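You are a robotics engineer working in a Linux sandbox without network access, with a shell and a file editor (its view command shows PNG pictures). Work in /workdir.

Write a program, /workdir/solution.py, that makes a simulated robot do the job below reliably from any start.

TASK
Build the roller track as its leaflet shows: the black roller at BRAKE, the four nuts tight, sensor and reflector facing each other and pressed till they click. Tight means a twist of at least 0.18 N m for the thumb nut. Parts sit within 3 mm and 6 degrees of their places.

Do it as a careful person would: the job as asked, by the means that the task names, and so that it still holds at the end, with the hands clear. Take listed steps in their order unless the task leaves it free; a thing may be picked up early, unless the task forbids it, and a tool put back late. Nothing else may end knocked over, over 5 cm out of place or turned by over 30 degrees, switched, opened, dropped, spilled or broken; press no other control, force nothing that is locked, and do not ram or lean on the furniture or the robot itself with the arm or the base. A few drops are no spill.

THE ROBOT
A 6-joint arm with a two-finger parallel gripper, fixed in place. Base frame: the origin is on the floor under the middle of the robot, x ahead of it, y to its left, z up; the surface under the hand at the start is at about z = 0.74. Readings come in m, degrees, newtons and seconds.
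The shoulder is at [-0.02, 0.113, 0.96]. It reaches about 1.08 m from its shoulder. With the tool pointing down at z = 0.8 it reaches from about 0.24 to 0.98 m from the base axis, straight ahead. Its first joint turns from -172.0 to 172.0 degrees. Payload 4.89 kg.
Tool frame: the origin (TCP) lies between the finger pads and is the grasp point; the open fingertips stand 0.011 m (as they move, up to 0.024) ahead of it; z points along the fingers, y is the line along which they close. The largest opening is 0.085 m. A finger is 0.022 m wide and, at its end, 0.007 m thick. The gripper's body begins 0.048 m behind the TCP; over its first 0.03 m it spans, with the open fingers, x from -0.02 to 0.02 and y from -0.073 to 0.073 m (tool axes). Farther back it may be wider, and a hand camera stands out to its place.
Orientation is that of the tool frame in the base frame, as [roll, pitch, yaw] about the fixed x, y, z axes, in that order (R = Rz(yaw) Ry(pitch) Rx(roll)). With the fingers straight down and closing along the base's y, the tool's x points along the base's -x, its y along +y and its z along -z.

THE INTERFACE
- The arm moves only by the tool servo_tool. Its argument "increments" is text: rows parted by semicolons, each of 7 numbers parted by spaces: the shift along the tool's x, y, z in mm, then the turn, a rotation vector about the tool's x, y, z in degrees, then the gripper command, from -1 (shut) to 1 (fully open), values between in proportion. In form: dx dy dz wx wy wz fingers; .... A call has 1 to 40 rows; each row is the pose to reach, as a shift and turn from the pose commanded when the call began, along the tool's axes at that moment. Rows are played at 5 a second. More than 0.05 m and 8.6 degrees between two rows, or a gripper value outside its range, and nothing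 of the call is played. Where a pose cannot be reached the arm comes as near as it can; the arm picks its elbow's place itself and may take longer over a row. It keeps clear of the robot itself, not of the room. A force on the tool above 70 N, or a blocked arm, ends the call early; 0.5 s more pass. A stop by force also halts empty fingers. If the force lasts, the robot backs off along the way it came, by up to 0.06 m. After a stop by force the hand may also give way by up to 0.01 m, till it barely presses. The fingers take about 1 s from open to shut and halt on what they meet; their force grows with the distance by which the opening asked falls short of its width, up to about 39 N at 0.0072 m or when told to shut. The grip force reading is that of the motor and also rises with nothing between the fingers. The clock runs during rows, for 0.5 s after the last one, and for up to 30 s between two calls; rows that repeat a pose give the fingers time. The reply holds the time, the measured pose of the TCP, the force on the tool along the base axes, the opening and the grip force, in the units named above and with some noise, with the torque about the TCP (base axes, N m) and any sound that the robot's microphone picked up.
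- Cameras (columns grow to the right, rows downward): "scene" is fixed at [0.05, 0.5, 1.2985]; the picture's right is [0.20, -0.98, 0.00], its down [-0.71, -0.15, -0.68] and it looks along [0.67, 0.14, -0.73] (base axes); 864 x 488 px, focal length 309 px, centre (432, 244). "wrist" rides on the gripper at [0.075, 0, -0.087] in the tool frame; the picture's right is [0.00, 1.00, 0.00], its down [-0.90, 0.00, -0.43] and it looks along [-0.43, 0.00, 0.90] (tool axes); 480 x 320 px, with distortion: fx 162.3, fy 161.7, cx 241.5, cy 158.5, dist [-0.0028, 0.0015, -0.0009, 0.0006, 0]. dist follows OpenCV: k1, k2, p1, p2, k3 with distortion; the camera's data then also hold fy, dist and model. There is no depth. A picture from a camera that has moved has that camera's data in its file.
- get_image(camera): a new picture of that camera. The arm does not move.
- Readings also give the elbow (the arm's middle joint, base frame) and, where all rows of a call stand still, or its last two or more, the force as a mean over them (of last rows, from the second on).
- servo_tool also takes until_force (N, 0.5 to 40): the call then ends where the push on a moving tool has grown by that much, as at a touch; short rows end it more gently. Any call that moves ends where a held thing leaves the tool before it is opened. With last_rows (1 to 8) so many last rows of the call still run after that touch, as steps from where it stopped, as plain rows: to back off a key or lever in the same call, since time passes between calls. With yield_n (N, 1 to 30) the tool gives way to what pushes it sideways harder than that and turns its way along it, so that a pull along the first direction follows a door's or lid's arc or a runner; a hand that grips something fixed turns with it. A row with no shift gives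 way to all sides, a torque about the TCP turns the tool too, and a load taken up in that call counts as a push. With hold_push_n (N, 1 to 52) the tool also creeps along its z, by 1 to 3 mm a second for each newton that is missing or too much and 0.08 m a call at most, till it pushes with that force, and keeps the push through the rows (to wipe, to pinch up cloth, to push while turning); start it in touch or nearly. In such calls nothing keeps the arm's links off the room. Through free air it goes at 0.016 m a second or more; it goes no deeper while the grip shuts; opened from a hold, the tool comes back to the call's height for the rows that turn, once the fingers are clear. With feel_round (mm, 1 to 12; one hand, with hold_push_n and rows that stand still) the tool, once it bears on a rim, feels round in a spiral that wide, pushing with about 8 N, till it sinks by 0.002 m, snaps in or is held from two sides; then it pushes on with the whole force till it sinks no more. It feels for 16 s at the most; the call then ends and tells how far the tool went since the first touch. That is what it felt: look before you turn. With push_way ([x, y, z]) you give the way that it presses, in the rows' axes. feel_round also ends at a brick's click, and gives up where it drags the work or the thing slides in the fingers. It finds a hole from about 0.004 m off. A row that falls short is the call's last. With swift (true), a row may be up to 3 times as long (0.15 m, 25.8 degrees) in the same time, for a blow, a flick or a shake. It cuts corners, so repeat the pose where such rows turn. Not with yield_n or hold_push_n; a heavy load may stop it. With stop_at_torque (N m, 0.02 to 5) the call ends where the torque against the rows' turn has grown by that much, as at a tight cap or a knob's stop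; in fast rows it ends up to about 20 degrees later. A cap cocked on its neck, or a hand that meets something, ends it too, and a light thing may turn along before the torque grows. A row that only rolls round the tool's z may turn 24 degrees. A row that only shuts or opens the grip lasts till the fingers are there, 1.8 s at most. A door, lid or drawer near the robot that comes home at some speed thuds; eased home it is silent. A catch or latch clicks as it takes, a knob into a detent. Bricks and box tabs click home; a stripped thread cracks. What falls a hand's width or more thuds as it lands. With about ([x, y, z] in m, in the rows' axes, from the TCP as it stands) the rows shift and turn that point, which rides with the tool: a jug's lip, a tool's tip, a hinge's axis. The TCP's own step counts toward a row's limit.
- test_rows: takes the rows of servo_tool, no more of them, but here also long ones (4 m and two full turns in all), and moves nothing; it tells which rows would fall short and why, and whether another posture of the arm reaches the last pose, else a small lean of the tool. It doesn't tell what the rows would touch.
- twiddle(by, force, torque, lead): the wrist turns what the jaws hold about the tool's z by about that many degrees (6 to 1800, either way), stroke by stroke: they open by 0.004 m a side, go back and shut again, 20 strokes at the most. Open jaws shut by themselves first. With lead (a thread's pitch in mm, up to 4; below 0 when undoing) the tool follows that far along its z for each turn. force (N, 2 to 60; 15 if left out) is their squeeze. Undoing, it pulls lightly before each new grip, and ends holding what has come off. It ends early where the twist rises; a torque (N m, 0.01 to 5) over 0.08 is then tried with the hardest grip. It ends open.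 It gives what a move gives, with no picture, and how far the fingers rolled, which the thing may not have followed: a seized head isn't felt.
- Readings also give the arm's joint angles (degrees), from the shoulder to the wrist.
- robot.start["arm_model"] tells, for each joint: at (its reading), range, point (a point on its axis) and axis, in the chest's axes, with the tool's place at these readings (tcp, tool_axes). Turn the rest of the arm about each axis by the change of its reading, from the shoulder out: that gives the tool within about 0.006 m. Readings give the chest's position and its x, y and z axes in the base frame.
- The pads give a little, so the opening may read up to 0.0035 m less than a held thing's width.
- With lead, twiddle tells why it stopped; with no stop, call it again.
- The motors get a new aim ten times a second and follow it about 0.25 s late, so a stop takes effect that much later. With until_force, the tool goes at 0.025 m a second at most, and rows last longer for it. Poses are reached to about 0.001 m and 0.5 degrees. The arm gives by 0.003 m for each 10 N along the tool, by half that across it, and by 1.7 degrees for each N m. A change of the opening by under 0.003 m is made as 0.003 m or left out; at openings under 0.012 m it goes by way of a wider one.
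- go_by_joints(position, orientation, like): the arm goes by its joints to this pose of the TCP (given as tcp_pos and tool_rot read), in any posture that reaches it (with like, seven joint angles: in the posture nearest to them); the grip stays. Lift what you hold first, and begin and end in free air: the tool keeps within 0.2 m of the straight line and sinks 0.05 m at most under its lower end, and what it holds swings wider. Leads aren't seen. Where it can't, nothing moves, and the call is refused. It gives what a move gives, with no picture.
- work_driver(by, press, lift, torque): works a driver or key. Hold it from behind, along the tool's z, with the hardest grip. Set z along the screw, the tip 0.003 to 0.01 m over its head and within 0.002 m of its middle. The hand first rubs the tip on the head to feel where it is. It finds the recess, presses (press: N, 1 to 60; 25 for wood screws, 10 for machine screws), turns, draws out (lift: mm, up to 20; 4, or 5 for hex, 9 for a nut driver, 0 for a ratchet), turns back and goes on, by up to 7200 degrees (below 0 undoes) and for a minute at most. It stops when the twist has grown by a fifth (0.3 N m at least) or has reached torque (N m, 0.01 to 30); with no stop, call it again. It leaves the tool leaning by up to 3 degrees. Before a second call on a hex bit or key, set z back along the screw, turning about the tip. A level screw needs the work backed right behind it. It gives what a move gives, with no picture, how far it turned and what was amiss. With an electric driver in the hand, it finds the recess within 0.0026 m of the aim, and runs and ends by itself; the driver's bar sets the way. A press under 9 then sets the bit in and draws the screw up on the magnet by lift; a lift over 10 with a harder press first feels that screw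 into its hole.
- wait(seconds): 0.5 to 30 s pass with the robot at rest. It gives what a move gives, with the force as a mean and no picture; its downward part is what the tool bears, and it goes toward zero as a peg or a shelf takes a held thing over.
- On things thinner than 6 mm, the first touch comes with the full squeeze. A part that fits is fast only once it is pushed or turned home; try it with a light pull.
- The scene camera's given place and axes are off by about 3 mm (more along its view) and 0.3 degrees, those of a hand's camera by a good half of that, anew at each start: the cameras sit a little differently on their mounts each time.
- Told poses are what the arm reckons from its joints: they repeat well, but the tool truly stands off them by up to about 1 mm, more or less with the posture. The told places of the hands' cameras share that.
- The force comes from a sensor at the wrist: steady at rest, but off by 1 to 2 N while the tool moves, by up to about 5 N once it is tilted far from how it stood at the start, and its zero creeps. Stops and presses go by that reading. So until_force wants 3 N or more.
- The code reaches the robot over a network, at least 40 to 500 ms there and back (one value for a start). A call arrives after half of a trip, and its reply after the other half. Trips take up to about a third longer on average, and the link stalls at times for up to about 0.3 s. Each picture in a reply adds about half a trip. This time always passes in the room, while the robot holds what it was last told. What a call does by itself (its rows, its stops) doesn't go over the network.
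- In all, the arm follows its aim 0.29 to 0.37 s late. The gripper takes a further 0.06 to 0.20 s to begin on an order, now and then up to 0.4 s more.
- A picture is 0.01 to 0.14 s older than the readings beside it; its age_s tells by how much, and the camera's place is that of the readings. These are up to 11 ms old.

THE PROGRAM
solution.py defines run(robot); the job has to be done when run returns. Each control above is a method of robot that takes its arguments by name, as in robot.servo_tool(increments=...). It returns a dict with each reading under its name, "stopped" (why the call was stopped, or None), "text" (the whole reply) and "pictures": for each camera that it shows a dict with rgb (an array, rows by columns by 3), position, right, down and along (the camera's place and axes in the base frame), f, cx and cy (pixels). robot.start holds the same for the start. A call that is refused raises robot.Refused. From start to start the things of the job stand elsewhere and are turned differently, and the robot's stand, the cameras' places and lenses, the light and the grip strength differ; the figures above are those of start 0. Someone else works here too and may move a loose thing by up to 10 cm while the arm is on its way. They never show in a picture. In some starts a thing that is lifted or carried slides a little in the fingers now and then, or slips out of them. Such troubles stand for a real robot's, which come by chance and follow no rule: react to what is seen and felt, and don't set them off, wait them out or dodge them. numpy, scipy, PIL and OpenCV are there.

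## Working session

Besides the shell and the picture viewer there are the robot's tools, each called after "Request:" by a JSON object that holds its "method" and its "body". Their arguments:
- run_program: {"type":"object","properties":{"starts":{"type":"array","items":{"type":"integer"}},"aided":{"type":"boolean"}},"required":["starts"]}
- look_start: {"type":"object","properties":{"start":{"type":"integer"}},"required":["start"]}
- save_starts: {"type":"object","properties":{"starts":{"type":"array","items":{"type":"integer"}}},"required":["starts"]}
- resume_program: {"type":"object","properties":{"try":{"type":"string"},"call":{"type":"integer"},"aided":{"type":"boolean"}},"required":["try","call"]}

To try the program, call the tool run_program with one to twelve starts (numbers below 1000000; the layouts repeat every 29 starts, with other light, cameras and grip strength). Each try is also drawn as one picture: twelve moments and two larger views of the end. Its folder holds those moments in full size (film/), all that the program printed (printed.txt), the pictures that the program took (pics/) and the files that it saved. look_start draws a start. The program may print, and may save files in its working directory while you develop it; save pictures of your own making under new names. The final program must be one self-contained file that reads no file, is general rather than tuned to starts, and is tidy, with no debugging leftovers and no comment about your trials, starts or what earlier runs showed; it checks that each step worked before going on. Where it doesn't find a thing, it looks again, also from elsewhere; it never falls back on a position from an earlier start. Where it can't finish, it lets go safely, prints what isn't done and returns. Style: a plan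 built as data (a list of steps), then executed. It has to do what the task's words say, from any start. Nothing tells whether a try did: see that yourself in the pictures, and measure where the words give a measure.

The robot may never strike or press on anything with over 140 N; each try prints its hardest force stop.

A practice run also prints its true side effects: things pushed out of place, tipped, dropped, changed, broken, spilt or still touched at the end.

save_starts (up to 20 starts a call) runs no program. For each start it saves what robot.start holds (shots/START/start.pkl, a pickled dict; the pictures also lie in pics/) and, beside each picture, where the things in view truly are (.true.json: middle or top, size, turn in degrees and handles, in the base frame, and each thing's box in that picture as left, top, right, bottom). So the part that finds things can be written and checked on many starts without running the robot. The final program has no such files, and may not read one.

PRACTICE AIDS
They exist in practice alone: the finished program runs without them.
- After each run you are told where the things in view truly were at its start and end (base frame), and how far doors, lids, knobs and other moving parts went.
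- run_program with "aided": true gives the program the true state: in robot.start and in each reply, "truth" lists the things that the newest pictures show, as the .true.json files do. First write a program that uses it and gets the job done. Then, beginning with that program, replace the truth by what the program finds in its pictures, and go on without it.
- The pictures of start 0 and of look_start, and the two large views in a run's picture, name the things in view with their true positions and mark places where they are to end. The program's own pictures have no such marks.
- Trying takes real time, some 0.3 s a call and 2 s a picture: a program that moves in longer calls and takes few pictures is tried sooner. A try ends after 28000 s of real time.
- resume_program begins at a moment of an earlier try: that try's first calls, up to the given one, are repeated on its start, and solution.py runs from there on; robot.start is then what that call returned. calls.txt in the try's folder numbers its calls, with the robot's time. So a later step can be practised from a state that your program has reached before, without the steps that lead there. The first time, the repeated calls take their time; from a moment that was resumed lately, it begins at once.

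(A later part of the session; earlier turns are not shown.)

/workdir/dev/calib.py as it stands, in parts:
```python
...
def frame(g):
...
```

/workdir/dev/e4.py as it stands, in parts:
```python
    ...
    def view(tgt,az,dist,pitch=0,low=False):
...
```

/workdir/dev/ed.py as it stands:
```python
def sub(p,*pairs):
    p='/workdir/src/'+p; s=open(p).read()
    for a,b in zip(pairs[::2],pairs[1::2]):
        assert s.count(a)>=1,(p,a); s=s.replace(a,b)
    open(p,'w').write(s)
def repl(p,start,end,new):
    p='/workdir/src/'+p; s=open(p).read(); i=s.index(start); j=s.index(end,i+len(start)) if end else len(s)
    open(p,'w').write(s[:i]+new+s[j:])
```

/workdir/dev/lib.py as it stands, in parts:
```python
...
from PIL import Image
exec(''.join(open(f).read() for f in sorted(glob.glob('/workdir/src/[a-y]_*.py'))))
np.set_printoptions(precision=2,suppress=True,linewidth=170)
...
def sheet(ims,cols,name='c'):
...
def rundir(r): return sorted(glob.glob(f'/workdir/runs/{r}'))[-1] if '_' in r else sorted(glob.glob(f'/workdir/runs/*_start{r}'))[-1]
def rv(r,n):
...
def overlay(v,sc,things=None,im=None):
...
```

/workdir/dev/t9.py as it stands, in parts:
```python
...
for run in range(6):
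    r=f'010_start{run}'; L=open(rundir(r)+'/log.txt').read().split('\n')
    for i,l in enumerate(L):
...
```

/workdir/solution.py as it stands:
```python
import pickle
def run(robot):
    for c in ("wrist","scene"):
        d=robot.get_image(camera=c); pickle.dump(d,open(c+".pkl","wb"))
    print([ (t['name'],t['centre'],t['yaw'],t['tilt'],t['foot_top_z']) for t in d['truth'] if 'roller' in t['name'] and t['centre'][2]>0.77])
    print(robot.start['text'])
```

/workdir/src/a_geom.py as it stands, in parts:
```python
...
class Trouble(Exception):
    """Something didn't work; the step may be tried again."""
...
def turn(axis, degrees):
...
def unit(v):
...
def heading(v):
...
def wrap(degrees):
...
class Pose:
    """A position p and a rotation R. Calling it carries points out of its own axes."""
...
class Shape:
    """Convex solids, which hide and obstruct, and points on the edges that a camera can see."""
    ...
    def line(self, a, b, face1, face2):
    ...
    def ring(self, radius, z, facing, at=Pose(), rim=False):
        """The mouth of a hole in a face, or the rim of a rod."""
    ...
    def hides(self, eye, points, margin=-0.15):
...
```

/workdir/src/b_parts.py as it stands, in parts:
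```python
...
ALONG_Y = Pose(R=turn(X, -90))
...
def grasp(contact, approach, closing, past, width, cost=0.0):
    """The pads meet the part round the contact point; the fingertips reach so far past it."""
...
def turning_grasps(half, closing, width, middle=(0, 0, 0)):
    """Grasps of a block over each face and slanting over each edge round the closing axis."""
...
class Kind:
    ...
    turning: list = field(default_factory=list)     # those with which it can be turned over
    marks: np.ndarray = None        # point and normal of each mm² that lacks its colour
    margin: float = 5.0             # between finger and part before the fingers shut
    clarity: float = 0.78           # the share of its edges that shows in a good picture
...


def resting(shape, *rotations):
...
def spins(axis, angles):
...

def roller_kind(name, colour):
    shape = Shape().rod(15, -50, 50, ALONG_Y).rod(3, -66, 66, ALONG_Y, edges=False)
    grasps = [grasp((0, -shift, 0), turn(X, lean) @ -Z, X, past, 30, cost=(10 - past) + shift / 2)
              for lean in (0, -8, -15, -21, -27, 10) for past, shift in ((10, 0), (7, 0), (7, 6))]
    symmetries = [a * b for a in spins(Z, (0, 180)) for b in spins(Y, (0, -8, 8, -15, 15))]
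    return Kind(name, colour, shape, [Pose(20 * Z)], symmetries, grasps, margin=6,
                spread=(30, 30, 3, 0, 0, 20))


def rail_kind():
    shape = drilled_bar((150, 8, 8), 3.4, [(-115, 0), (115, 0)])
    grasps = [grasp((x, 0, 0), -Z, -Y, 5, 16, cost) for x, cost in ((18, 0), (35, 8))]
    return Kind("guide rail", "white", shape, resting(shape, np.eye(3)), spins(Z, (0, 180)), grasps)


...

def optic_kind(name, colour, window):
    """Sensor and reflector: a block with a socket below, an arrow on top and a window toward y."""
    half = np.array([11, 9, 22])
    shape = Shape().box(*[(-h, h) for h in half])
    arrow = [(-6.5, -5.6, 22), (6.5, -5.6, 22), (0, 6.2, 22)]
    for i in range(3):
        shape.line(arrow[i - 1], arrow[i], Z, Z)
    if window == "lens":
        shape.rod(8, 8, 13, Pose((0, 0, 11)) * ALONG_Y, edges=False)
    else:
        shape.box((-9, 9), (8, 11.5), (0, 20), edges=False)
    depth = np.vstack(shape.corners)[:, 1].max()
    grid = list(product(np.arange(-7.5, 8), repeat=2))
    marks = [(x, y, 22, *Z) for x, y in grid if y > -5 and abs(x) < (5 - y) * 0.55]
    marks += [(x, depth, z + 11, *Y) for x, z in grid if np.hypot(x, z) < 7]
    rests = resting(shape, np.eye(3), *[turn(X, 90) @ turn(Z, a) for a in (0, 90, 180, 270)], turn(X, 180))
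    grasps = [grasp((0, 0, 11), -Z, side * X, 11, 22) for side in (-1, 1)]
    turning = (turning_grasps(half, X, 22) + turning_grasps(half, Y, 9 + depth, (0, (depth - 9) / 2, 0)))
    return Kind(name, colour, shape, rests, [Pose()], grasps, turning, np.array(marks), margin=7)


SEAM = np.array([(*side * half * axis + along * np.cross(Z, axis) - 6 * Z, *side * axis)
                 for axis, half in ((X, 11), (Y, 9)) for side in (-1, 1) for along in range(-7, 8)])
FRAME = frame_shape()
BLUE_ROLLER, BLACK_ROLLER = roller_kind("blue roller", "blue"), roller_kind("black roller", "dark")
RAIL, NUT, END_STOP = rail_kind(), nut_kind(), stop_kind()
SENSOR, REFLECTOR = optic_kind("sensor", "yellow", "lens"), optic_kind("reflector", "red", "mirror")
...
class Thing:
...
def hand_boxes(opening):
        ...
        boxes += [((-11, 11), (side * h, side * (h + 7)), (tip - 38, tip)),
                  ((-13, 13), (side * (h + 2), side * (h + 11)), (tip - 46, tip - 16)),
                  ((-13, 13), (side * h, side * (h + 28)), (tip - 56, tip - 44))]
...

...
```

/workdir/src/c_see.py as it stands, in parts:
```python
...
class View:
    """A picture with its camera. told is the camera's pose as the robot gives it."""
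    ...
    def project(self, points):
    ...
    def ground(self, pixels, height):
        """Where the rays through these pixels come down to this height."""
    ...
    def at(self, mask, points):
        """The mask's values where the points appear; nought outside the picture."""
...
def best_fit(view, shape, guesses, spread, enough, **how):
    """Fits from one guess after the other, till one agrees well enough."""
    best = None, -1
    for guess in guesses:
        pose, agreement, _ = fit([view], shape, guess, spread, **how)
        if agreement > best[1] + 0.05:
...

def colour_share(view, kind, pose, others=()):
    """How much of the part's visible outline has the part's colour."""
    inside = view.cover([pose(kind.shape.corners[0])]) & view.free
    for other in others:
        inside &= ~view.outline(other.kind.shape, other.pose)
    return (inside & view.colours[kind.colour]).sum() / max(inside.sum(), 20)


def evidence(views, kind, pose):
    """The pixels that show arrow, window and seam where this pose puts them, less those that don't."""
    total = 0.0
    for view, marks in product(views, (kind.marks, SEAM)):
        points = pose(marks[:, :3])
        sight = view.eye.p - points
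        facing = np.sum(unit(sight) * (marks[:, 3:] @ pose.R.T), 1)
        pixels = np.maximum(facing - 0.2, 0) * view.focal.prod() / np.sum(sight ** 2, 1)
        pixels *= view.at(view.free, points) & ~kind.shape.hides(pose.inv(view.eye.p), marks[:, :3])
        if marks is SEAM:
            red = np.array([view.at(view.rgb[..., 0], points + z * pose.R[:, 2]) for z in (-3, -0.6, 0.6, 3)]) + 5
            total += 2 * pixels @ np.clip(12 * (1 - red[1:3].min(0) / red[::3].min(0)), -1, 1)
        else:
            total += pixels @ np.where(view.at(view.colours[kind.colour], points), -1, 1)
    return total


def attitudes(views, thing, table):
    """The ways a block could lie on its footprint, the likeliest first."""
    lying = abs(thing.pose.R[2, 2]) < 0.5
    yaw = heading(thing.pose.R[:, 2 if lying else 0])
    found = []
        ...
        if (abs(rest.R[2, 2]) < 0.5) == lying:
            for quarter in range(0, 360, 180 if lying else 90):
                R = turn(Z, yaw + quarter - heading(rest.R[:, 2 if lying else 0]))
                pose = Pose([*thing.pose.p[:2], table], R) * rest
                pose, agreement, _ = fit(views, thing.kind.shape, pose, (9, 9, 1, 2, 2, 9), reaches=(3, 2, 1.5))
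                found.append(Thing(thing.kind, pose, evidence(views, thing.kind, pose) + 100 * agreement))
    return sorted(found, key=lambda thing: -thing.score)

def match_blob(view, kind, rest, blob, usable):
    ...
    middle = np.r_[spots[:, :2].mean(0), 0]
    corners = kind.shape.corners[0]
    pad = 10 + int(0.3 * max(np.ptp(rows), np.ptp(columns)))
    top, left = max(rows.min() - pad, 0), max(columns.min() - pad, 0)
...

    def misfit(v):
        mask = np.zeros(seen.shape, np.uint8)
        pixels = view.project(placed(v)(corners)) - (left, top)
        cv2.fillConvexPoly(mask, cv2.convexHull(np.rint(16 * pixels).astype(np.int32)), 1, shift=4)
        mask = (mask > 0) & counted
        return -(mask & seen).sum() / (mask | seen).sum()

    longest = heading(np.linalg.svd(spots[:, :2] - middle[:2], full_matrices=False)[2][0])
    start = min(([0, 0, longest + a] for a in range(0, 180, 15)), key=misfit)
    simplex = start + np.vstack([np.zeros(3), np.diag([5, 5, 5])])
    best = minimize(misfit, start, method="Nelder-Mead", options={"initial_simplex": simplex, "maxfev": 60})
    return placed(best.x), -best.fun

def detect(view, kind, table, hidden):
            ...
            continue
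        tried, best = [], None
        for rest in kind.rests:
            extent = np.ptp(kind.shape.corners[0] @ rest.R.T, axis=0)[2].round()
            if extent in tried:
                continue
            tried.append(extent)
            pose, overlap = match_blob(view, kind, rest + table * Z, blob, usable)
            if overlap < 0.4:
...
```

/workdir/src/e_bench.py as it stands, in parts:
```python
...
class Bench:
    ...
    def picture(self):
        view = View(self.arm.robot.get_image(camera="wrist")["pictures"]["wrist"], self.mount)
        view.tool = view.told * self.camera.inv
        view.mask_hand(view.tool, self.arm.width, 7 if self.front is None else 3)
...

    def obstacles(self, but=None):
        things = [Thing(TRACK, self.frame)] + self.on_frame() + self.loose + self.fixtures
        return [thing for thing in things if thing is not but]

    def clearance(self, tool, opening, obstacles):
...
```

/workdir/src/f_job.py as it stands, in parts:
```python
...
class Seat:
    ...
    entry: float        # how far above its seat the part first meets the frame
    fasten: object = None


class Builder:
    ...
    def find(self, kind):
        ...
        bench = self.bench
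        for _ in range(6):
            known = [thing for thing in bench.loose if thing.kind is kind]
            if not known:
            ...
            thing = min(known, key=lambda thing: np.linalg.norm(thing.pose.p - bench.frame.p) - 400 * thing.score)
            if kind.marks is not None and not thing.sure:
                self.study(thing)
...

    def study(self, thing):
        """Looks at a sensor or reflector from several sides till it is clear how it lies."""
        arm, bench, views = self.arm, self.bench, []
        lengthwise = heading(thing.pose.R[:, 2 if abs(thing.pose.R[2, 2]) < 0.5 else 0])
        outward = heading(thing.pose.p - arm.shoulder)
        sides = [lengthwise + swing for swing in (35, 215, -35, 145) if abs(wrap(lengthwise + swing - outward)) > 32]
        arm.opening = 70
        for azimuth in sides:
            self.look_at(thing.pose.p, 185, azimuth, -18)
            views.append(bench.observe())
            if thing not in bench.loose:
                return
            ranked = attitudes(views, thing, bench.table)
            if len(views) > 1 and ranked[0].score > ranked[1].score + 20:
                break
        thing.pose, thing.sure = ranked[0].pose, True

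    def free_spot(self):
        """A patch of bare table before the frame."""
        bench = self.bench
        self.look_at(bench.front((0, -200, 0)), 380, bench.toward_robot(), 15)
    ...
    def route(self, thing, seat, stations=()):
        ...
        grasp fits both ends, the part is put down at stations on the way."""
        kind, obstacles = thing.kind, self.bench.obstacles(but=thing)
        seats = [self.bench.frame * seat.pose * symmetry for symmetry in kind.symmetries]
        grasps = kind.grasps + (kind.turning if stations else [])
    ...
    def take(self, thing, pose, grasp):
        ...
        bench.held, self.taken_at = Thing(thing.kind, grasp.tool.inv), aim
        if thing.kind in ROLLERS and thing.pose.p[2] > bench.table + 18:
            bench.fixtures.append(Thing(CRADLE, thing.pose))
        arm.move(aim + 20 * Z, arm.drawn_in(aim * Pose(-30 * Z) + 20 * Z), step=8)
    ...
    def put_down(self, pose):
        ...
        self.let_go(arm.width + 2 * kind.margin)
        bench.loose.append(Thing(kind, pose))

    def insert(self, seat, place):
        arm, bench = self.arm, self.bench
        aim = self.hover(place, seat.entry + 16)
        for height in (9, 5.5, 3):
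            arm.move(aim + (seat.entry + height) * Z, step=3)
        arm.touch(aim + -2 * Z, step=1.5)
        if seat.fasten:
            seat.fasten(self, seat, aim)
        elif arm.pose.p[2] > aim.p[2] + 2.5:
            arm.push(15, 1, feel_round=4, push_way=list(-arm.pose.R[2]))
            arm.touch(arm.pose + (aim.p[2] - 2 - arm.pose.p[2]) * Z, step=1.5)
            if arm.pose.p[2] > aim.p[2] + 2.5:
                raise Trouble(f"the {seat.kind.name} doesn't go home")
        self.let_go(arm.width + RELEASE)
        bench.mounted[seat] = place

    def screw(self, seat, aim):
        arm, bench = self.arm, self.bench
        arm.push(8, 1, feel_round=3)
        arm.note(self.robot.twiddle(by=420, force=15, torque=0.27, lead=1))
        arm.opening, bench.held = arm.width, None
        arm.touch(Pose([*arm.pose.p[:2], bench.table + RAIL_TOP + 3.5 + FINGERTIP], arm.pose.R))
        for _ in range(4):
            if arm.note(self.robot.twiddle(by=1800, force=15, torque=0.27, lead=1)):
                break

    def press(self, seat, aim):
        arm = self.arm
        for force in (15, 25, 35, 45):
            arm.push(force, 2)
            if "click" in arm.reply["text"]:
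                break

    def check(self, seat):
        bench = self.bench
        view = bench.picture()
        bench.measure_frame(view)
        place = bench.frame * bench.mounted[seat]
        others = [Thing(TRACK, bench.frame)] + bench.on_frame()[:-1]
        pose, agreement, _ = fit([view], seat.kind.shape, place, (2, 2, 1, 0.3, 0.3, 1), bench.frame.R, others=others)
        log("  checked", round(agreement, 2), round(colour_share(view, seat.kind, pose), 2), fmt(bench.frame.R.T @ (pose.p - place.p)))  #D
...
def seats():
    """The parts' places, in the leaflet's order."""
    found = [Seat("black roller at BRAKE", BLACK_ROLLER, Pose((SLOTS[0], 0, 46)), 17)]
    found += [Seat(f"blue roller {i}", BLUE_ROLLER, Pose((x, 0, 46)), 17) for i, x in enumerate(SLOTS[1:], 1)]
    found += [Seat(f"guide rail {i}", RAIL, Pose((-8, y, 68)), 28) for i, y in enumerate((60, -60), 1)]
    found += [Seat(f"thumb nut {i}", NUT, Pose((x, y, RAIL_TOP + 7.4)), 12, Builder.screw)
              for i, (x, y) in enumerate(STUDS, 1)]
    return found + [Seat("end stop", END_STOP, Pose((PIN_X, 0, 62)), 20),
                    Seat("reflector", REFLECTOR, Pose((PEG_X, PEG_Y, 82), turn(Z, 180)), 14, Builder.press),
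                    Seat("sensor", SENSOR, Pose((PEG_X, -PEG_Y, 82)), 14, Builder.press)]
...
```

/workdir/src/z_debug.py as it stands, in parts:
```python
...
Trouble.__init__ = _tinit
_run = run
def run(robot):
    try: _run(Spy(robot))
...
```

```bash
cd /workdir/dev && cat > e1.py <<'E'
from ed import *
repl('b_parts.py','def roller_kind','def rail_kind','''def roller_kind(name, colour):
    shape = Shape().rod(15, -48.7, 48.7, ALONG_Y, rims=())
    for end in (-1, 1):
        shape.ring(14.2, 49.7 * end, end, ALONG_Y, rim=True).ring(12, 50 * end, end, ALONG_Y)
        shape.rod(3.9, *sorted((51 * end, 66 * end)), ALONG_Y, rims=(end,))
    grasps = [grasp((0, -shift, 0), turn(X, lean) @ -Z, X, past, 30, cost=(10 - past) + shift / 2)
              for lean in (0, -8, -15, -21, -27, 10) for past, shift in ((10, 0), (7.5, 0), (5.5, 0), (7, 6))]
    symmetries = [a * b for a in spins(Z, (0, 180)) for b in spins(Y, (0, -8, 8, -15, 15))]
    return Kind(name, colour, shape, [Pose(20 * Z)], symmetries, grasps, margin=6,
                spread=(30, 30, 3, 0, 0, 20))


''')
repl('b_parts.py','def optic_kind','SEAM =','''def optic_kind(name, colour, window):
    """Sensor and reflector: a block with a socket below, an arrow on top and a window toward y."""
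    half = np.array([11, 9, 22])
    shape = Shape().box(*[(-h, h) for h in half])
    arrow = [(-6.5, -5.6, 22), (6.5, -5.6, 22), (0, 6.2, 22)]
    for i in range(3):
        shape.line(arrow[i - 1], arrow[i], Z, Z)
    if window == "lens":
        shape.rod(8, 8, 13, Pose((0, 0, 11)) * ALONG_Y, edges=False)
    else:
        shape.box((-9, 9), (8, 11.5), (0, 20), edges=False)
    depth = np.vstack(shape.corners)[:, 1].max()
    faces = []
    for axis, side in product((X, Y, Z), (-1, 1)):
        x, y, z = np.array(list(product(*[[side * h] if a else np.arange(2 - h, h - 1) for a, h in zip(axis, half)]))).T
        pane = (y == 9) & (np.hypot(x, z - 11) < 8 if window == "lens" else z >= 0)
        tints = np.select([pane, (z == 22) & (y > -6) & (abs(x) < (6.2 - y) * 0.55),
                           (z == -22) & (np.maximum(abs(x), abs(y)) < 5)], [0.2, 0.25, 0.5], 1)
        faces.append((np.c_[x, np.where(pane, depth, y), z], side * axis, tints))
    rests = resting(shape, np.eye(3), *[turn(X, 90) @ turn(Z, a) for a in (0, 90, 180, 270)], turn(X, 180))
    grasps = [grasp((0, 0, 11), -Z, side * X, 11, 22) for side in (-1, 1)]
    turning = (turning_grasps(half, X, 22) + turning_grasps(half, Y, 9 + depth, (0, (depth - 9) / 2, 0)))
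    return Kind(name, colour, shape, rests, [Pose()], grasps, turning, faces, margin=7)


''')
sub('b_parts.py',"    marks: np.ndarray = None        # point and normal of each mm² that lacks its colour\n",
 "    faces: list = None              # for each: points a mm apart, its normal, and the points' tints\n",
 "((-13, 13), (side * (h + 2), side * (h + 11)), (tip - 46, tip - 16)),","((-12, 12), (side * (h + 2), side * (h + 12)), (tip - 46, tip - 5)),")
repl('c_see.py','def colour_share','def attitudes','''def colour_share(view, kind, pose, others=()):
    """How much of the visible outline of the part's body has the part's colour."""
    body, *rest = [pose(corners) for corners in kind.shape.corners]
    inside = view.cover([body]) & view.free & ~view.cover(rest)
    for other in others:
        inside &= ~view.outline(other.kind.shape, other.pose)
    return (inside & view.colours[kind.colour]).sum() / max(inside.sum(), 15)


def evidence(view, kind, pose):
    """How well arrow, socket, window and seam show where this pose puts them, in pixels."""
    def pixels(points, normals):
        eye = pose.inv(view.eye.p)
        facing = np.maximum(np.sum(unit(eye - points) * normals, 1) - 0.25, 0)
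        shown = view.at(view.free, pose(points)) & ~kind.shape.hides(eye, points)
        return shown * facing * view.focal.prod() / np.sum((eye - points) ** 2, 1)

    red = np.array([view.at(view.rgb[..., 0], pose(SEAM[:, :3] + z * Z)) for z in (-3, -0.6, 0.6, 3)]) + 5
    total = pixels(SEAM[:, :3], SEAM[:, 3:]) @ np.clip(12 * (1 - red[1:3].min(0) / red[::3].min(0)), -1, 1)
    for points, normal, tints in kind.faces:
        weights = pixels(points, normal)
        if weights.any():
            seen = view.at(view.rgb[..., 0] - view.rgb[..., 2], pose(points))
            seen = seen / max(np.percentile(seen[weights > 0], 80), 10)
            total -= 3 * weights @ np.minimum((seen - tints) ** 2, 0.6)
    return total


''')
sub('c_see.py',"found.append(Thing(thing.kind, pose, evidence(views, thing.kind, pose) + 100 * agreement))",
 "score = sum(evidence(view, thing.kind, pose) for view in views) + 100 * agreement\n                found.append(Thing(thing.kind, pose, score))")
repl('c_see.py','    def misfit(v):','    simplex =','''    def misfit(v):
        mask, pose = np.zeros(seen.shape, np.uint8), placed(v)
        window_shows = kind.faces and pose.inv(view.eye.p)[1] > 0
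        for corners, shade in zip(kind.shape.corners, (1, 0) if window_shows else (1,)):
            pixels = view.project(pose(corners)) - (left, top)
            cv2.fillConvexPoly(mask, cv2.convexHull(np.rint(16 * pixels).astype(np.int32)), shade, shift=4)
        mask = (mask > 0) & counted
        return -(mask & seen).sum() / (mask | seen).sum()

    longest = heading(np.linalg.svd(spots[:, :2] - middle[:2], full_matrices=False)[2][0])
    start = min(([0, 0, longest + a] for a in range(0, 360 if kind.faces else 180, 15)), key=misfit)
''')
sub('c_see.py',"    corners = kind.shape.corners[0]\n    pad","    pad",
'''        tried, best = [], None
        for rest in kind.rests:
            extent = np.ptp(kind.shape.corners[0] @ rest.R.T, axis=0)[2].round()
            if extent in tried:
                continue
            tried.append(extent)
''','''        best = None
        for rest in kind.rests:
''')
sub('f_job.py',"kind.marks is not None and","kind.faces and")
E
python3 e1.py && cat > t10.py <<'E'
from lib import *
import re
for r in sys.argv[1:]:
    L=open(rundir(r)+'/log.txt').read().split('\n'); groups=[]
    for i,l in enumerate(L):
        if l.startswith(' study'): groups.append([])
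        if l.startswith('  attitudes'): groups[-1].append(int([x for x in L[i-3:i] if 'picture' in x][-1].split()[0][1:]))
    for g in groups:
        if not g: continue
        vs=[rv(r,n) for n in g]; c=vs[0].ground([vs[0].centre],vs[0].table+10)[0]
        t=min([t for t in vs[0].things if t.kind.faces],key=lambda t:np.linalg.norm(t.pose.p-c))
        t0=time.time(); D=detect(vs[0],t.kind,vs[0].table,np.zeros_like(vs[0].free)); dt=time.time()-t0
        if not D: print(g,'none'); continue
        d=D[0]; out=f'{g[0]} {t.kind.name[:3]} det {d.score:.2f} {np.round(d.pose.R[2]).astype(int)} {np.linalg.norm(d.pose.p-t.pose.p):.0f}mm {dt:.1f}s'
        for k in range(1,min(len(g),2)+1): out+=' | '+' '.join(f'{round(x.score)}{np.round(x.pose.R[2]).astype(int)}'.replace(' ','') for x in attitudes(vs[:k],d,vs[0].table)[:3])
        print(out)
E
python3 t10.py 010_start0 010_start2
```

```text
295 ref det 0.85 [ 0 -1  0] 1mm 0.1s | 88[0-10] 70[0-10] 39[-100] | 67[0-10] 54[0-10] -11[100]
315 ref det 0.79 [ 0  0 -1] 0mm 0.1s | 68[001] 47[00-1] 36[00-1] | 46[001] 15[00-1] 8[00-1]
337 ref det 0.88 [0 1 0] 0mm 0.1s | 71[010] -137[0-10] -151[0-10] | 16[010] -422[100] -427[100]
357 ref det 0.85 [ 0  0 -1] 0mm 0.1s | 64[001] 41[00-1] 36[00-1] | 45[001] 21[00-1] 15[00-1]
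379 ref det 0.88 [0 1 0] 0mm 0.1s | 69[010] -134[0-10] -151[0-10] | 22[010] -420[100] -427[100]
391 ref det 0.67 [1 0 0] 2mm 0.1s | 45[010] -181[0-10] -182[-100] | 23[010] -419[100] -421[100]
403 ref det 0.90 [0 1 0] 0mm 0.1s | 66[010] -135[0-10] -152[0-10] | 22[010] -426[0-10] -438[100]
415 ref det 0.92 [0 1 0] 0mm 0.1s | 73[010] -131[0-10] -149[0-10] | 24[010] -420[100] -426[100]
429 ref det 0.64 [1 0 0] 2mm 0.1s | 46[010] -184[-100] -193[100] | 18[010] -419[100] -421[100]
306 ref det 0.86 [ 0 -1  0] 3mm 0.1s | 76[0-10] 72[0-10] 34[100] | 60[0-10] 39[0-10] 0[100]
326 ref det 0.63 [ 0  0 -1] 2mm 0.1s | 8[00-1] 8[00-1] -7[001] | -44[00-1] -48[00-1] -51[001]
348 ref det 0.90 [0 1 0] 0mm 0.1s | 88[0-10] 66[0-10] 25[-100] | 71[0-10] 35[0-10] -16[-100]
368 ref det 0.65 [ 0  0 -1] 0mm 0.1s | 69[001] 36[00-1] 23[00-1] | 44[001] -8[00-1] -8[00-1]
390 ref det 0.90 [0 1 0] 3mm 0.1s | 90[0-10] 70[0-10] 31[100] | 51[0-10] 39[0-10] -11[100]
414 ref det 0.65 [ 0  0 -1] 2mm 0.1s | 19[00-1] 9[00-1] 5[001] | -35[00-1] -56[001] -58[00-1]
435 ref det 0.72 [0 1 0] 1mm 0.1s | 29[010] -201[-100] -207[0-10] | 10[010] -408[-100] -413[100]
454 ref det 0.88 [-1  0  0] 0mm 0.1s | 81[-100] 39[-100] 31[100] | 65[-100] -2[100] -6[100]
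474 ref det 0.86 [ 0  0 -1] 0mm 0.1s | 76[00-1] 66[001] 62[00-1] | 47[00-1] 36[001] 9[00-1]
496 ref det 0.87 [1 0 0] 0mm 0.1s | 80[-100] 68[100] 63[100] | 68[-100] 9[100] -22[-100]
516 ref det 0.87 [ 0  0 -1] 0mm 0.1s | 72[001] 72[00-1] 54[00-1] | 50[00-1] 44[001] 8[00-1]
538 ref det 0.91 [1 0 0] 0mm 0.1s | 86[-100] 74[100] 66[100] | 62[-100] 6[100] -29[-100]
562 ref det 0.86 [0 0 1] 0mm 0.1s | 70[00-1] 63[001] 52[00-1] | 44[00-1] 34[001] 7[00-1]
584 ref det 0.88 [1 0 0] 0mm 0.1s | 81[-100] 70[100] 60[100] | 64[-100] 7[100] -34[-100]
604 ref det 0.85 [0 0 1] 0mm 0.1s | 72[00-1] 64[001] 56[00-1] | 44[00-1] 35[001] 3[00-1]
626 ref det 0.91 [1 0 0] 0mm 0.1s | 82[-100] 76[100] 63[100] | 65[-100] 9[100] -28[-100]
646 ref det 0.90 [ 0  0 -1] 0mm 0.1s | 76[00-1] 65[001] 58[00-1] | 48[00-1] 31[001] 9[00-1]
```

```bash
cd /workdir/dev && rm -f c.png && cat > t11.py <<'E'
from lib import *
ims=[]
for a in sys.argv[1:]:
    if ':' in a: r,a=a.split(':')
    v=rv(r,int(a)); c=v.ground([v.centre],v.table+10)[0]
    t=min([t for t in v.things if t.kind.faces],key=lambda t:np.linalg.norm(t.pose.p-c))
    d=detect(v,t.kind,v.table,np.zeros_like(v.free))[0]; A=attitudes([v],d,v.table)
    x,y=(v.project(d.pose.p)-26).astype(int)
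    for th in ([],[d],A[:1]):
        im=overlay(v,5,th)[5*y:5*y+260,5*x:5*x+260].copy(); cv2.putText(im,a+(f' {th[0].score:.1f} {np.round(th[0].pose.R[2]).astype(int)}' if th else ''),(3,14),0,.5,(255,255,255),1); ims.append(im)
sheet(ims,6)
E
python3 t11.py 010_start2:326 414 368 474 476 516 454 496
```

```text
(no output)
```

View /workdir/dev/c.png

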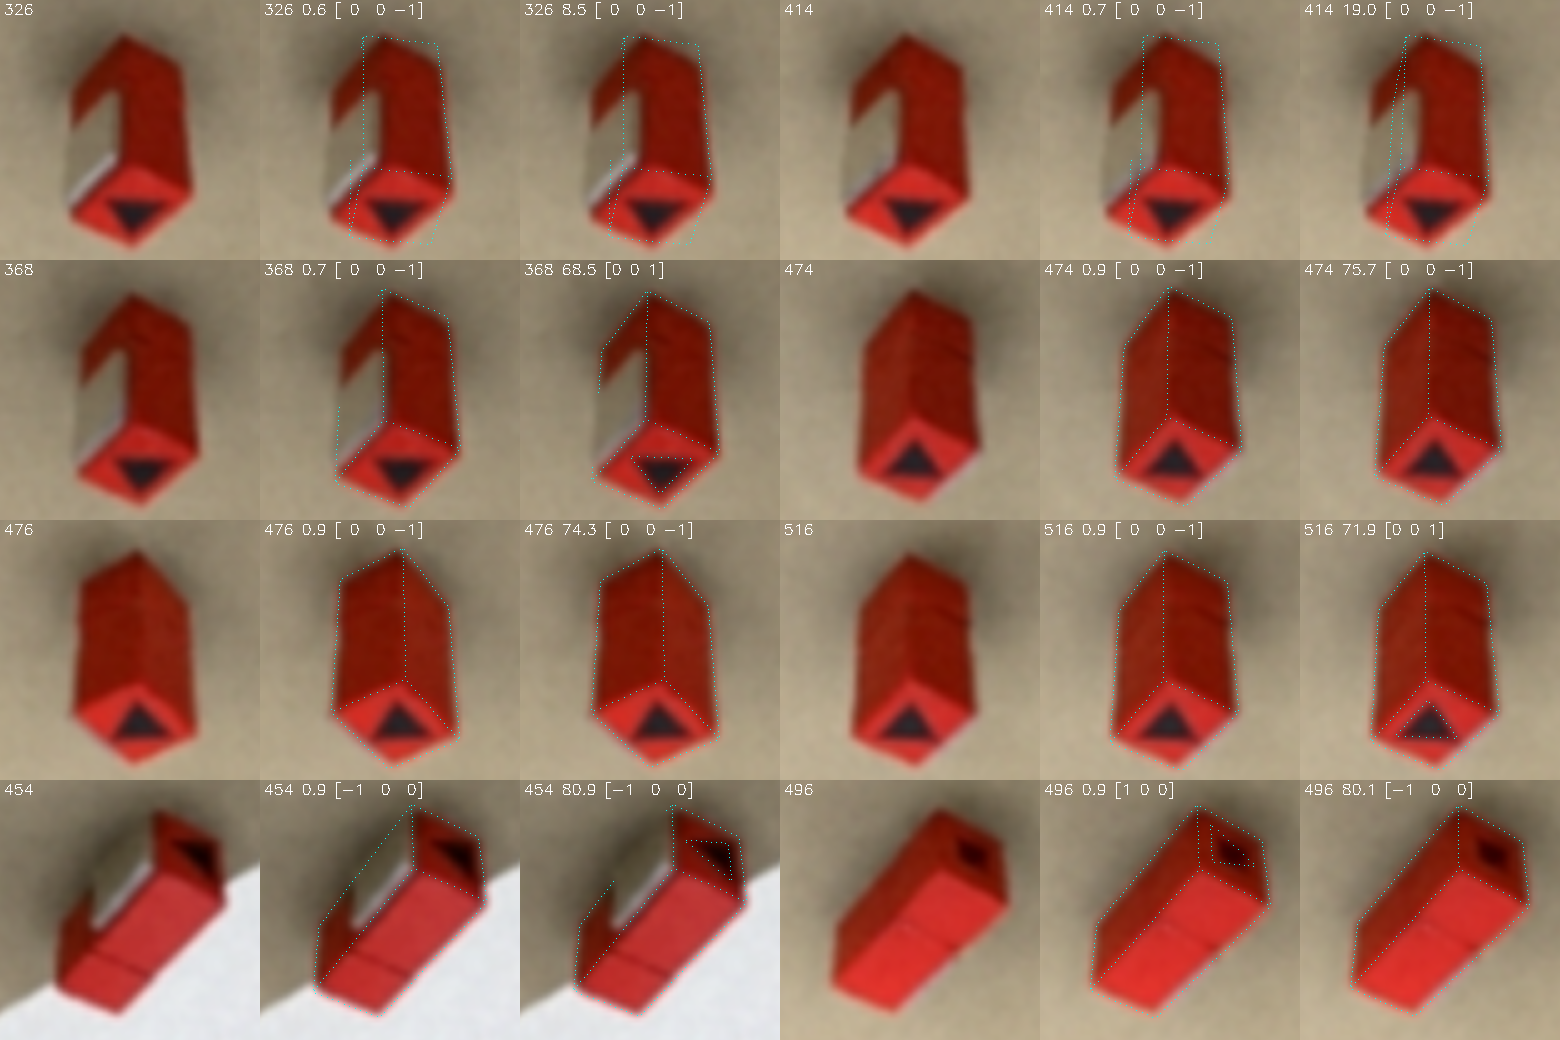

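```bash
cd /workdir/dev && rm -f c.png && cat > t12.py <<'E'
from lib import *
def rect(v,pose,axis,side,half=(11,9,22),off=0,sc=10):
    a,b=[i for i in range(3) if i!=axis]
    U,V=np.meshgrid(np.arange(-half[a]-3,half[a]+3,1/sc),np.arange(half[b]+3,-half[b]-3,-1/sc))
    P=np.zeros(U.shape+(3,)); P[...,a]=U; P[...,b]=V; P[...,axis]=side*(half[axis]+off)
    im=cv2.remap(v.rgb,v.project(pose(P)).astype(np.float32),None,cv2.INTER_CUBIC).clip(0,255).astype(np.uint8)
    for u in range(-20,21,5):
        for w in range(-20,21,5):
            i,j=int((half[b]+3-w)*sc),int((u+half[a]+3)*sc)
            if 0<=i<im.shape[0]-1 and 0<=j<im.shape[1]-1: im[i:i+2,j:j+2]=(0,255,0)
    return im
if __name__=='__main__':
  ims=[]
  for r,n,want in (('010_start2',368,2),('010_start2',516,2),('010_start0',315,2),('010_start0',357,2),('010_start2',454,2),('010_start2',496,-2),('010_start2',348,-2),('010_start0',415,-2),('010_start0',417,2),('010_start2',308,-2)):
    v=rv(r,n); c=v.ground([v.centre],v.table+10)[0]
    t=min([t for t in v.things if t.kind.faces],key=lambda t:np.linalg.norm(t.pose.p-c))
    d=detect(v,t.kind,v.table,np.zeros_like(v.free))[0]; A=attitudes([v],d,v.table)
    p=[a.pose for a in A if np.sign(want)*a.pose.inv(v.eye.p)[2]>22][0]
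    ims.append(rect(v,p,2,np.sign(want)))
  sheet(ims,5)
E
python3 t12.py
```

```text
(no output)
```

View /workdir/dev/c.png

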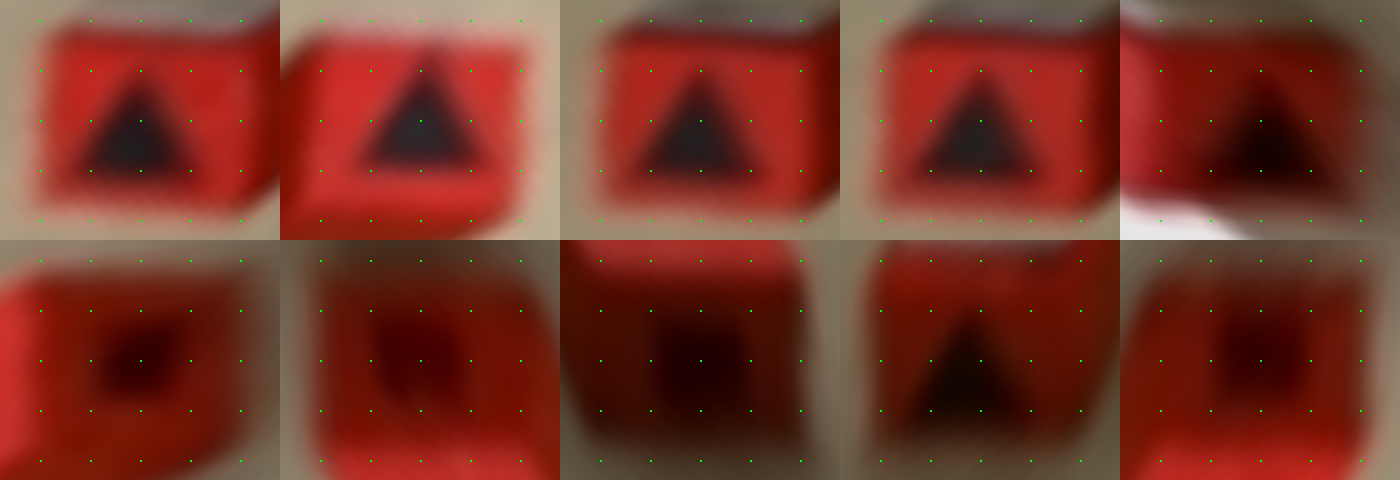

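```bash
cd /workdir/dev && cat > e2.py <<'E'
from ed import *
sub('b_parts.py','''    arrow = [(-6.5, -5.6, 22), (6.5, -5.6, 22), (0, 6.2, 22)]
    for i in range(3):
        shape.line(arrow[i - 1], arrow[i], Z, Z)
''','',
'''        tints = np.select([pane, (z == 22) & (y > -6) & (abs(x) < (6.2 - y) * 0.55),
                           (z == -22) & (np.maximum(abs(x), abs(y)) < 5)], [0.2, 0.25, 0.5], 1)
        faces.append((np.c_[x, np.where(pane, depth, y), z], side * axis, tints))
''','''        arrow, socket = (z == 22) & (y > -6) & (abs(x) < (6 - y) * 0.55), (z == -22) & (abs(x) < 5) & (abs(y) < 5)
        points = np.c_[x, np.where(pane, depth, y), z]
        blur = np.exp(-np.sum((points[:, None] - points) ** 2, 2) / 4.5)
        faces.append((points, side * axis, blur @ np.select([pane, arrow, socket], [0.2, 0, 0.45], 1) / blur.sum(1)))
''')
sub('c_see.py',"for quarter in range(0, 360, 180 if lying else 90):","for swing in range(0, 360, 180 if lying else 30):","yaw + quarter","yaw + swing",
"reaches=(3, 2, 1.5))\n                score","reaches=(4, 3, 2, 2, 1.5))\n                score",
"    return sorted(found, key=lambda thing: -thing.score)","""    found.sort(key=lambda thing: -thing.score)
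    return found[0], next(other for other in found if np.linalg.norm((other.pose.inv * found[0].pose).six[3:]) > 45)""",
'"""The ways a block could lie on its footprint, the likeliest first."""','"""The two likeliest ways in which a block could lie on its footprint."""',
"total -= 3 * weights @","total -= (12 if normal[2] else 3) * weights @","+ 100 * agreement","+ 60 * agreement")
E
python3 e2.py; python3 t10.py 010_start0 010_start2
```

```text
295 ref det 0.85 [ 0 -1  0] 1mm 0.1s | 45[0-10] -4[0-10] | 1[0-10] -32[0-10]
315 ref det 0.79 [ 0  0 -1] 0mm 0.1s | 28[001] -32[00-1] | -9[001] -84[00-1]
337 ref det 0.88 [0 1 0] 0mm 0.1s | 21[010] -179[0-10] | -41[010] -546[100]
357 ref det 0.85 [ 0  0 -1] 0mm 0.1s | 25[001] -35[00-1] | -10[001] -76[00-1]
379 ref det 0.88 [0 1 0] 0mm 0.1s | 19[010] -170[0-10] | -23[010] -510[100]
391 ref det 0.65 [0 1 0] 3mm 0.1s | -2[010] -247[-100] | -21[010] -516[100]
403 ref det 0.90 [0 1 0] 0mm 0.1s | 19[010] -177[0-10] | -30[010] -525[0-10]
415 ref det 0.92 [0 1 0] 0mm 0.1s | 23[010] -167[0-10] | -23[010] -512[100]
429 ref det 0.62 [-1  0  0] 2mm 0.1s | 0[010] -251[-100] | -25[010] -522[100]
306 ref det 0.86 [ 0 -1  0] 3mm 0.1s | 31[0-10] 10[0-10] | -9[0-10] -48[0-10]
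326 ref det 0.63 [ 0  0 -1] 2mm 0.1s | 20[001] -58[00-1] | -18[001] -97[00-1]
348 ref det 0.90 [0 1 0] 0mm 0.1s | 41[0-10] -12[-100] | 16[0-10] -67[-100]
368 ref det 0.65 [ 0  0 -1] 0mm 0.1s | 29[001] -49[00-1] | -9[001] -119[00-1]
390 ref det 0.90 [0 1 0] 3mm 0.1s | 45[0-10] -8[0-10] | -13[0-10] -50[0-10]
414 ref det 0.65 [ 0  0 -1] 2mm 0.1s | 27[001] -56[00-1] | -12[001] -106[00-1]
435 ref det 0.64 [1 0 0] 3mm 0.1s | -12[010] -257[-100] | -32[010] -530[-100]
454 ref det 0.88 [-1  0  0] 0mm 0.1s | 23[-100] -27[-100] | 3[-100] -112[100]
474 ref det 0.86 [ 0  0 -1] 0mm 0.1s | 19[001] 9[00-1] | -35[001] -47[00-1]
496 ref det 0.83 [1 0 0] 0mm 0.1s | 37[-100] 19[100] | 17[-100] -42[100]
516 ref det 0.87 [ 0  0 -1] 0mm 0.1s | 22[001] 5[00-1] | -24[001] -44[00-1]
538 ref det 0.90 [-1  0  0] 0mm 0.1s | 41[-100] 21[100] | 10[-100] -44[100]
562 ref det 0.86 [0 0 1] 0mm 0.1s | 13[001] 4[00-1] | -37[001] -54[00-1]
584 ref det 0.86 [-1  0  0] 0mm 0.1s | 33[-100] 13[100] | 8[-100] -47[100]
604 ref det 0.84 [ 0  0 -1] 0mm 0.1s | 12[001] 5[00-1] | -36[001] -50[00-1]
626 ref det 0.86 [1 0 0] 0mm 0.1s | 39[-100] 20[100] | 15[-100] -39[100]
646 ref det 0.90 [ 0  0 -1] 0mm 0.1s | 14[001] 6[00-1] | -45[001] -48[00-1]
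```

```bash
cd /workdir/dev && cat > e3.py <<'E'
from ed import *
sub('c_see.py','''            seen = view.at(view.rgb[..., 0] - view.rgb[..., 2], pose(points))
            seen = seen / max(np.percentile(seen[weights > 0], 80), 10)
            total -= (12 if normal[2] else 3) * weights @ np.minimum((seen - tints) ** 2, 0.6)
''','''            shifts = np.array(list(product((-1, 0, 1), repeat=3)))
            seen = view.at(view.rgb[..., 0] - view.rgb[..., 2], pose(points + shifts[shifts @ normal == 0, None]))
            seen = seen / max(np.percentile(seen[:, weights > 0], 80), 10)
            total -= (16 if normal[2] else 3) * np.min(np.minimum((seen - tints) ** 2, 0.6) @ weights)
''',"found.append(Thing(thing.kind, pose, score))","found.append(Thing(thing.kind, pose, score - 25 * (rest.R[2, 2] < -0.5)))")
E
python3 e3.py; python3 t10.py 010_start0 010_start2 | cut -d'|' -f2- | paste - - ; grep -h -B1 checked ../runs/010_start[0-5]/log.txt ../runs/009_start0/log.txt | grep checked | awk '{print $2,$3,$4,$5,$6}' | paste - - - - 
```

```text
 42[0-10] -13[0-10] | 4[0-10] -46[0-10]	 28[001] -52[00-1] | -17[001] -109[00-1]
 15[010] -165[0-10] | -46[010] -540[100]	 26[001] -58[00-1] | -21[001] -102[00-1]
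 17[010] -151[0-10] | -25[010] -501[0-10]	 2[010] -248[0-10] | -26[010] -504[0-10]
 18[010] -156[0-10] | -30[010] -499[0-10]	 22[010] -148[0-10] | -25[010] -523[100]
 3[010] -258[-100] | -28[010] -514[100]	 27[0-10] 14[0-10] | -17[0-10] -61[0-10]
 28[001] -83[00-1] | -14[001] -144[00-1]	 37[0-10] -13[-100] | 10[0-10] -64[-100]
 31[001] -71[00-1] | -15[001] -146[00-1]	 42[0-10] -16[-100] | -10[0-10] -61[0-10]
 31[001] -77[00-1] | -12[001] -147[00-1]	 -8[010] -261[0-10] | -36[010] -536[-100]
 20[-100] -32[-100] | -4[-100] -128[100]	 24[001] -27[00-1] | -17[001] -91[00-1]
 34[-100] 17[100] | 11[-100] -45[100]	 23[001] -26[00-1] | -13[001] -85[00-1]
 39[-100] 21[100] | 4[-100] -48[100]	 20[001] -33[00-1] | -20[001] -99[00-1]
 30[-100] 11[100] | 2[-100] -52[100]	 18[001] -30[00-1] | -22[001] -94[00-1]
 38[-100] 20[100] | 10[-100] -42[100]	 23[001] -32[00-1] | -20[001] -94[00-1]
0.83 0.96 [0.18 -0.81 -0.24]	1.0 0.96 [-0.58 0.16 -0.51]	1.0 0.96 [-0.53 0.02 -0.57]	1.0 0.96 [-0.57 -0.33 -0.50]
1.0 0.97 [-0.40 -0.01 -0.73]	0.99 0.96 [-0.62 -0.61 -0.21]	1.0 0.92 [-0.15 -0.96 0.27]	0.99 0.96 [0.49 0.09 1.43]
1.0 0.96 [0.01 -0.00 0.78]	0.89 0.84 [0.10 0.21 -0.01]	1.0 0.91 [-0.03 0.22 -0.32]	0.98 0.77 [0.19 0.39 0.11]
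1.0 0.85 [-0.01 0.01 0.09]	0.94 0.96 [-0.32 0.36 0.24]	0.8 0.96 [0.35 -0.33 -0.49]	0.75 0.96 [-0.03 -0.08 -0.23]
0.99 0.97 [-0.44 0.21 0.73]	0.97 0.97 [-0.36 -0.05 0.93]	0.96 0.98 [-0.75 -0.68 0.67]	1.0 0.92 [-0.42 0.56 0.68]
0.96 0.97 [-0.40 -0.36 0.65]	0.97 0.95 [-0.35 1.76 0.94]	0.99 0.96 [0.12 0.18 1.54]	1.0 0.98 [0.64 -0.20 1.34]
0.96 0.84 [0.30 -0.42 -0.21]	0.98 0.86 [0.04 -0.08 -0.11]	0.2 0.5 [-0.56 -0.52 0.05]	1.0 0.82 [-0.59 0.07 -0.48]
0.94 0.97 [-0.43 -0.09 0.43]	0.85 0.95 [-0.20 -0.60 0.03]	0.88 0.97 [-0.37 -0.49 0.31]	0.96 0.96 [-0.50 -0.25 0.88]
0.76 0.96 [-0.49 -0.11 -0.86]	0.99 0.91 [0.09 -0.40 0.16]	0.83 0.97 [-0.06 -0.40 -0.40]	0.97 0.97 [-0.73 -0.30 -0.16]
0.94 0.97 [-0.63 0.50 0.09]	0.93 0.97 [-0.64 0.25 0.18]	1.0 0.97 [-0.51 0.92 -0.40]	0.99 0.97 [-0.47 -0.60 0.23]
```

```bash
cd /workdir/dev && cat > e4.py <<'E'
from ed import *
sub('f_job.py',"    fasten: object = None\n","    catch: float = 0.0  # how far above its seat it rests till it is fastened\n    fasten: object = None\n")
repl('f_job.py','    def study','    def free_spot','''    def study(self, thing):
        """Looks at a sensor or reflector from several sides till it is clear how it lies."""
        arm, bench, views = self.arm, self.bench, []
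        lengthwise = heading(thing.pose.R[:, 2 if abs(thing.pose.R[2, 2]) < 0.5 else 0])
        outward = heading(thing.pose.p - arm.shoulder)
        sides = [lengthwise + swing for swing in (35, 215, -35, 145) if abs(wrap(lengthwise + swing - outward)) > 32]
        arm.opening = 70
        if thing.seen_from > 260:
            bench.loose.remove(thing)
        for azimuth in sides:
            self.look_at(thing.pose.p, 185, azimuth, -18)
            views.append(bench.observe())
            if thing not in bench.loose:
                return
            best, second = attitudes(views, thing, bench.table)
            if len(views) > 1 and best.score > second.score + 35:
                break
        thing.pose, thing.sure = best.pose, True

''')
sub('f_job.py',"        kind, obstacles = thing.kind, self.bench.obstacles(but=thing)\n","        kind, obstacles = thing.kind, self.bench.obstacles(but=thing)\n",
"for _ in range(6):\n            known","for _ in range(8):\n            known",
"        if thing.kind in ROLLERS and thing.pose.p[2] > bench.table + 18:\n","        if thing.kind in ROLLERS and thing.pose.p[2] > bench.table + 18 and not bench.cradle_under(thing):\n",
"bench.loose.append(Thing(kind, pose))","bench.loose.append(Thing(kind, pose, seen_from=250))")
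sub('e_bench.py','''    def obstacles(self, but=None):
        things = [Thing(TRACK, self.frame)] + self.on_frame() + self.loose + self.fixtures
        return [thing for thing in things if thing is not but]
''','''    def cradle_under(self, thing):
        return [other for other in self.fixtures
                if other.kind is CRADLE and np.linalg.norm(other.pose.p - thing.pose.p) < 25]

    def obstacles(self, but=None):
        left_out = [but, *self.cradle_under(but)] if but else []
        things = [Thing(TRACK, self.frame)] + self.on_frame() + self.loose + self.fixtures
        return [thing for thing in things if thing not in left_out]
''',
'''        view = View(self.arm.robot.get_image(camera="wrist")["pictures"]["wrist"], self.mount)
''','''        reply = self.arm.robot.get_image(camera="wrist")
        self.arm.width = 1000 * reply["grip_width"]
        view = View(reply["pictures"]["wrist"], self.mount)
''')
repl('f_job.py','    def insert','    def check','''    def insert(self, seat, place):
        """Lowers the held part into its seat. Where it sticks, it is lifted and measured anew."""
        arm, bench = self.arm, self.bench
        for attempt in range(3):
            aim = self.hover(place, seat.entry + 16)
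            rest = aim.p[2] + seat.catch
            for height in (9, 5.5, 3):
                arm.move(aim + (seat.entry + height) * Z, step=3)
            arm.touch(aim + (seat.catch - 2.5) * Z, step=1.5)
            if arm.pose.p[2] > rest + 3 and (attempt or seat.kind not in ROLLERS):
                arm.push(12, 1, feel_round=3, push_way=(-arm.pose.R[2]).tolist())
                arm.touch(arm.pose + (rest - 2.5 - arm.pose.p[2]) * Z, step=1.5)
            if arm.pose.p[2] < rest + 3:
                break
            arm.move(arm.pose + (aim.p[2] + seat.entry + 16 - arm.pose.p[2]) * Z, step=3)
        else:
            raise Trouble(f"the {seat.kind.name} doesn't go home")
        if seat.fasten:
            seat.fasten(self, seat, aim)
        self.let_go(arm.width + RELEASE)
        bench.mounted[seat] = place

    def screw(self, seat, aim):
        arm, bench = self.arm, self.bench
        arm.note(self.robot.twiddle(by=420, force=15, torque=0.27, lead=1))
        arm.opening, bench.held = arm.width, None
        arm.touch(Pose([*arm.pose.p[:2], bench.table + RAIL_TOP + 3.5 + FINGERTIP], arm.pose.R))
        for _ in range(4):
            if arm.note(self.robot.twiddle(by=1800, force=15, torque=0.27, lead=1)):
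                break

    def press(self, seat, aim):
        arm = self.arm
        log("  aim", fmt(self.bench.frame.inv(aim.p)))  #D
        for force in (10, 15, 20, 25, 30, 35, 40, 45):
            arm.push(force, 2)
            if "click" in arm.reply["text"]:
                break
        arm.push(force, 2)

''')
sub('f_job.py',"Pose((SLOTS[0], 0, 46))","Pose((SLOTS[0], 0, 46.7))","Pose((x, 0, 46))","Pose((x, 0, 46.7))","12, Builder.screw","12, 6.4, Builder.screw","14, Builder.press","14, 6, Builder.press")
sub('z_debug.py',"_run = run\n",'''ONLY = None
if ONLY:
    _plan = plan
    def plan(): return [s for s in _plan() if len(s) < 3 or any(o in s[0] for o in ONLY)]
_run = run
''')
E
python3 e4.py && cat > build.py <<'E'
import glob,sys
final=len(sys.argv)>1 and sys.argv[1]=='final'
s=''.join(open(f).read() for f in sorted(glob.glob('/workdir/src/[a-y]_*.py')))
if final: s=''.join(l for l in s.splitlines(True) if not l.rstrip().endswith('#D'))
else:
    s+=open('/workdir/src/z_debug.py').read()
    if len(sys.argv)>1: s=s.replace('ONLY = None','ONLY = '+repr(sys.argv[1:]))
compile(s,'solution.py','exec'); open('/workdir/solution.py','w').write(s); print(len(s.splitlines()),'lines')
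E
python3 build.py reflector sensor
```

```text
1352 lines
```

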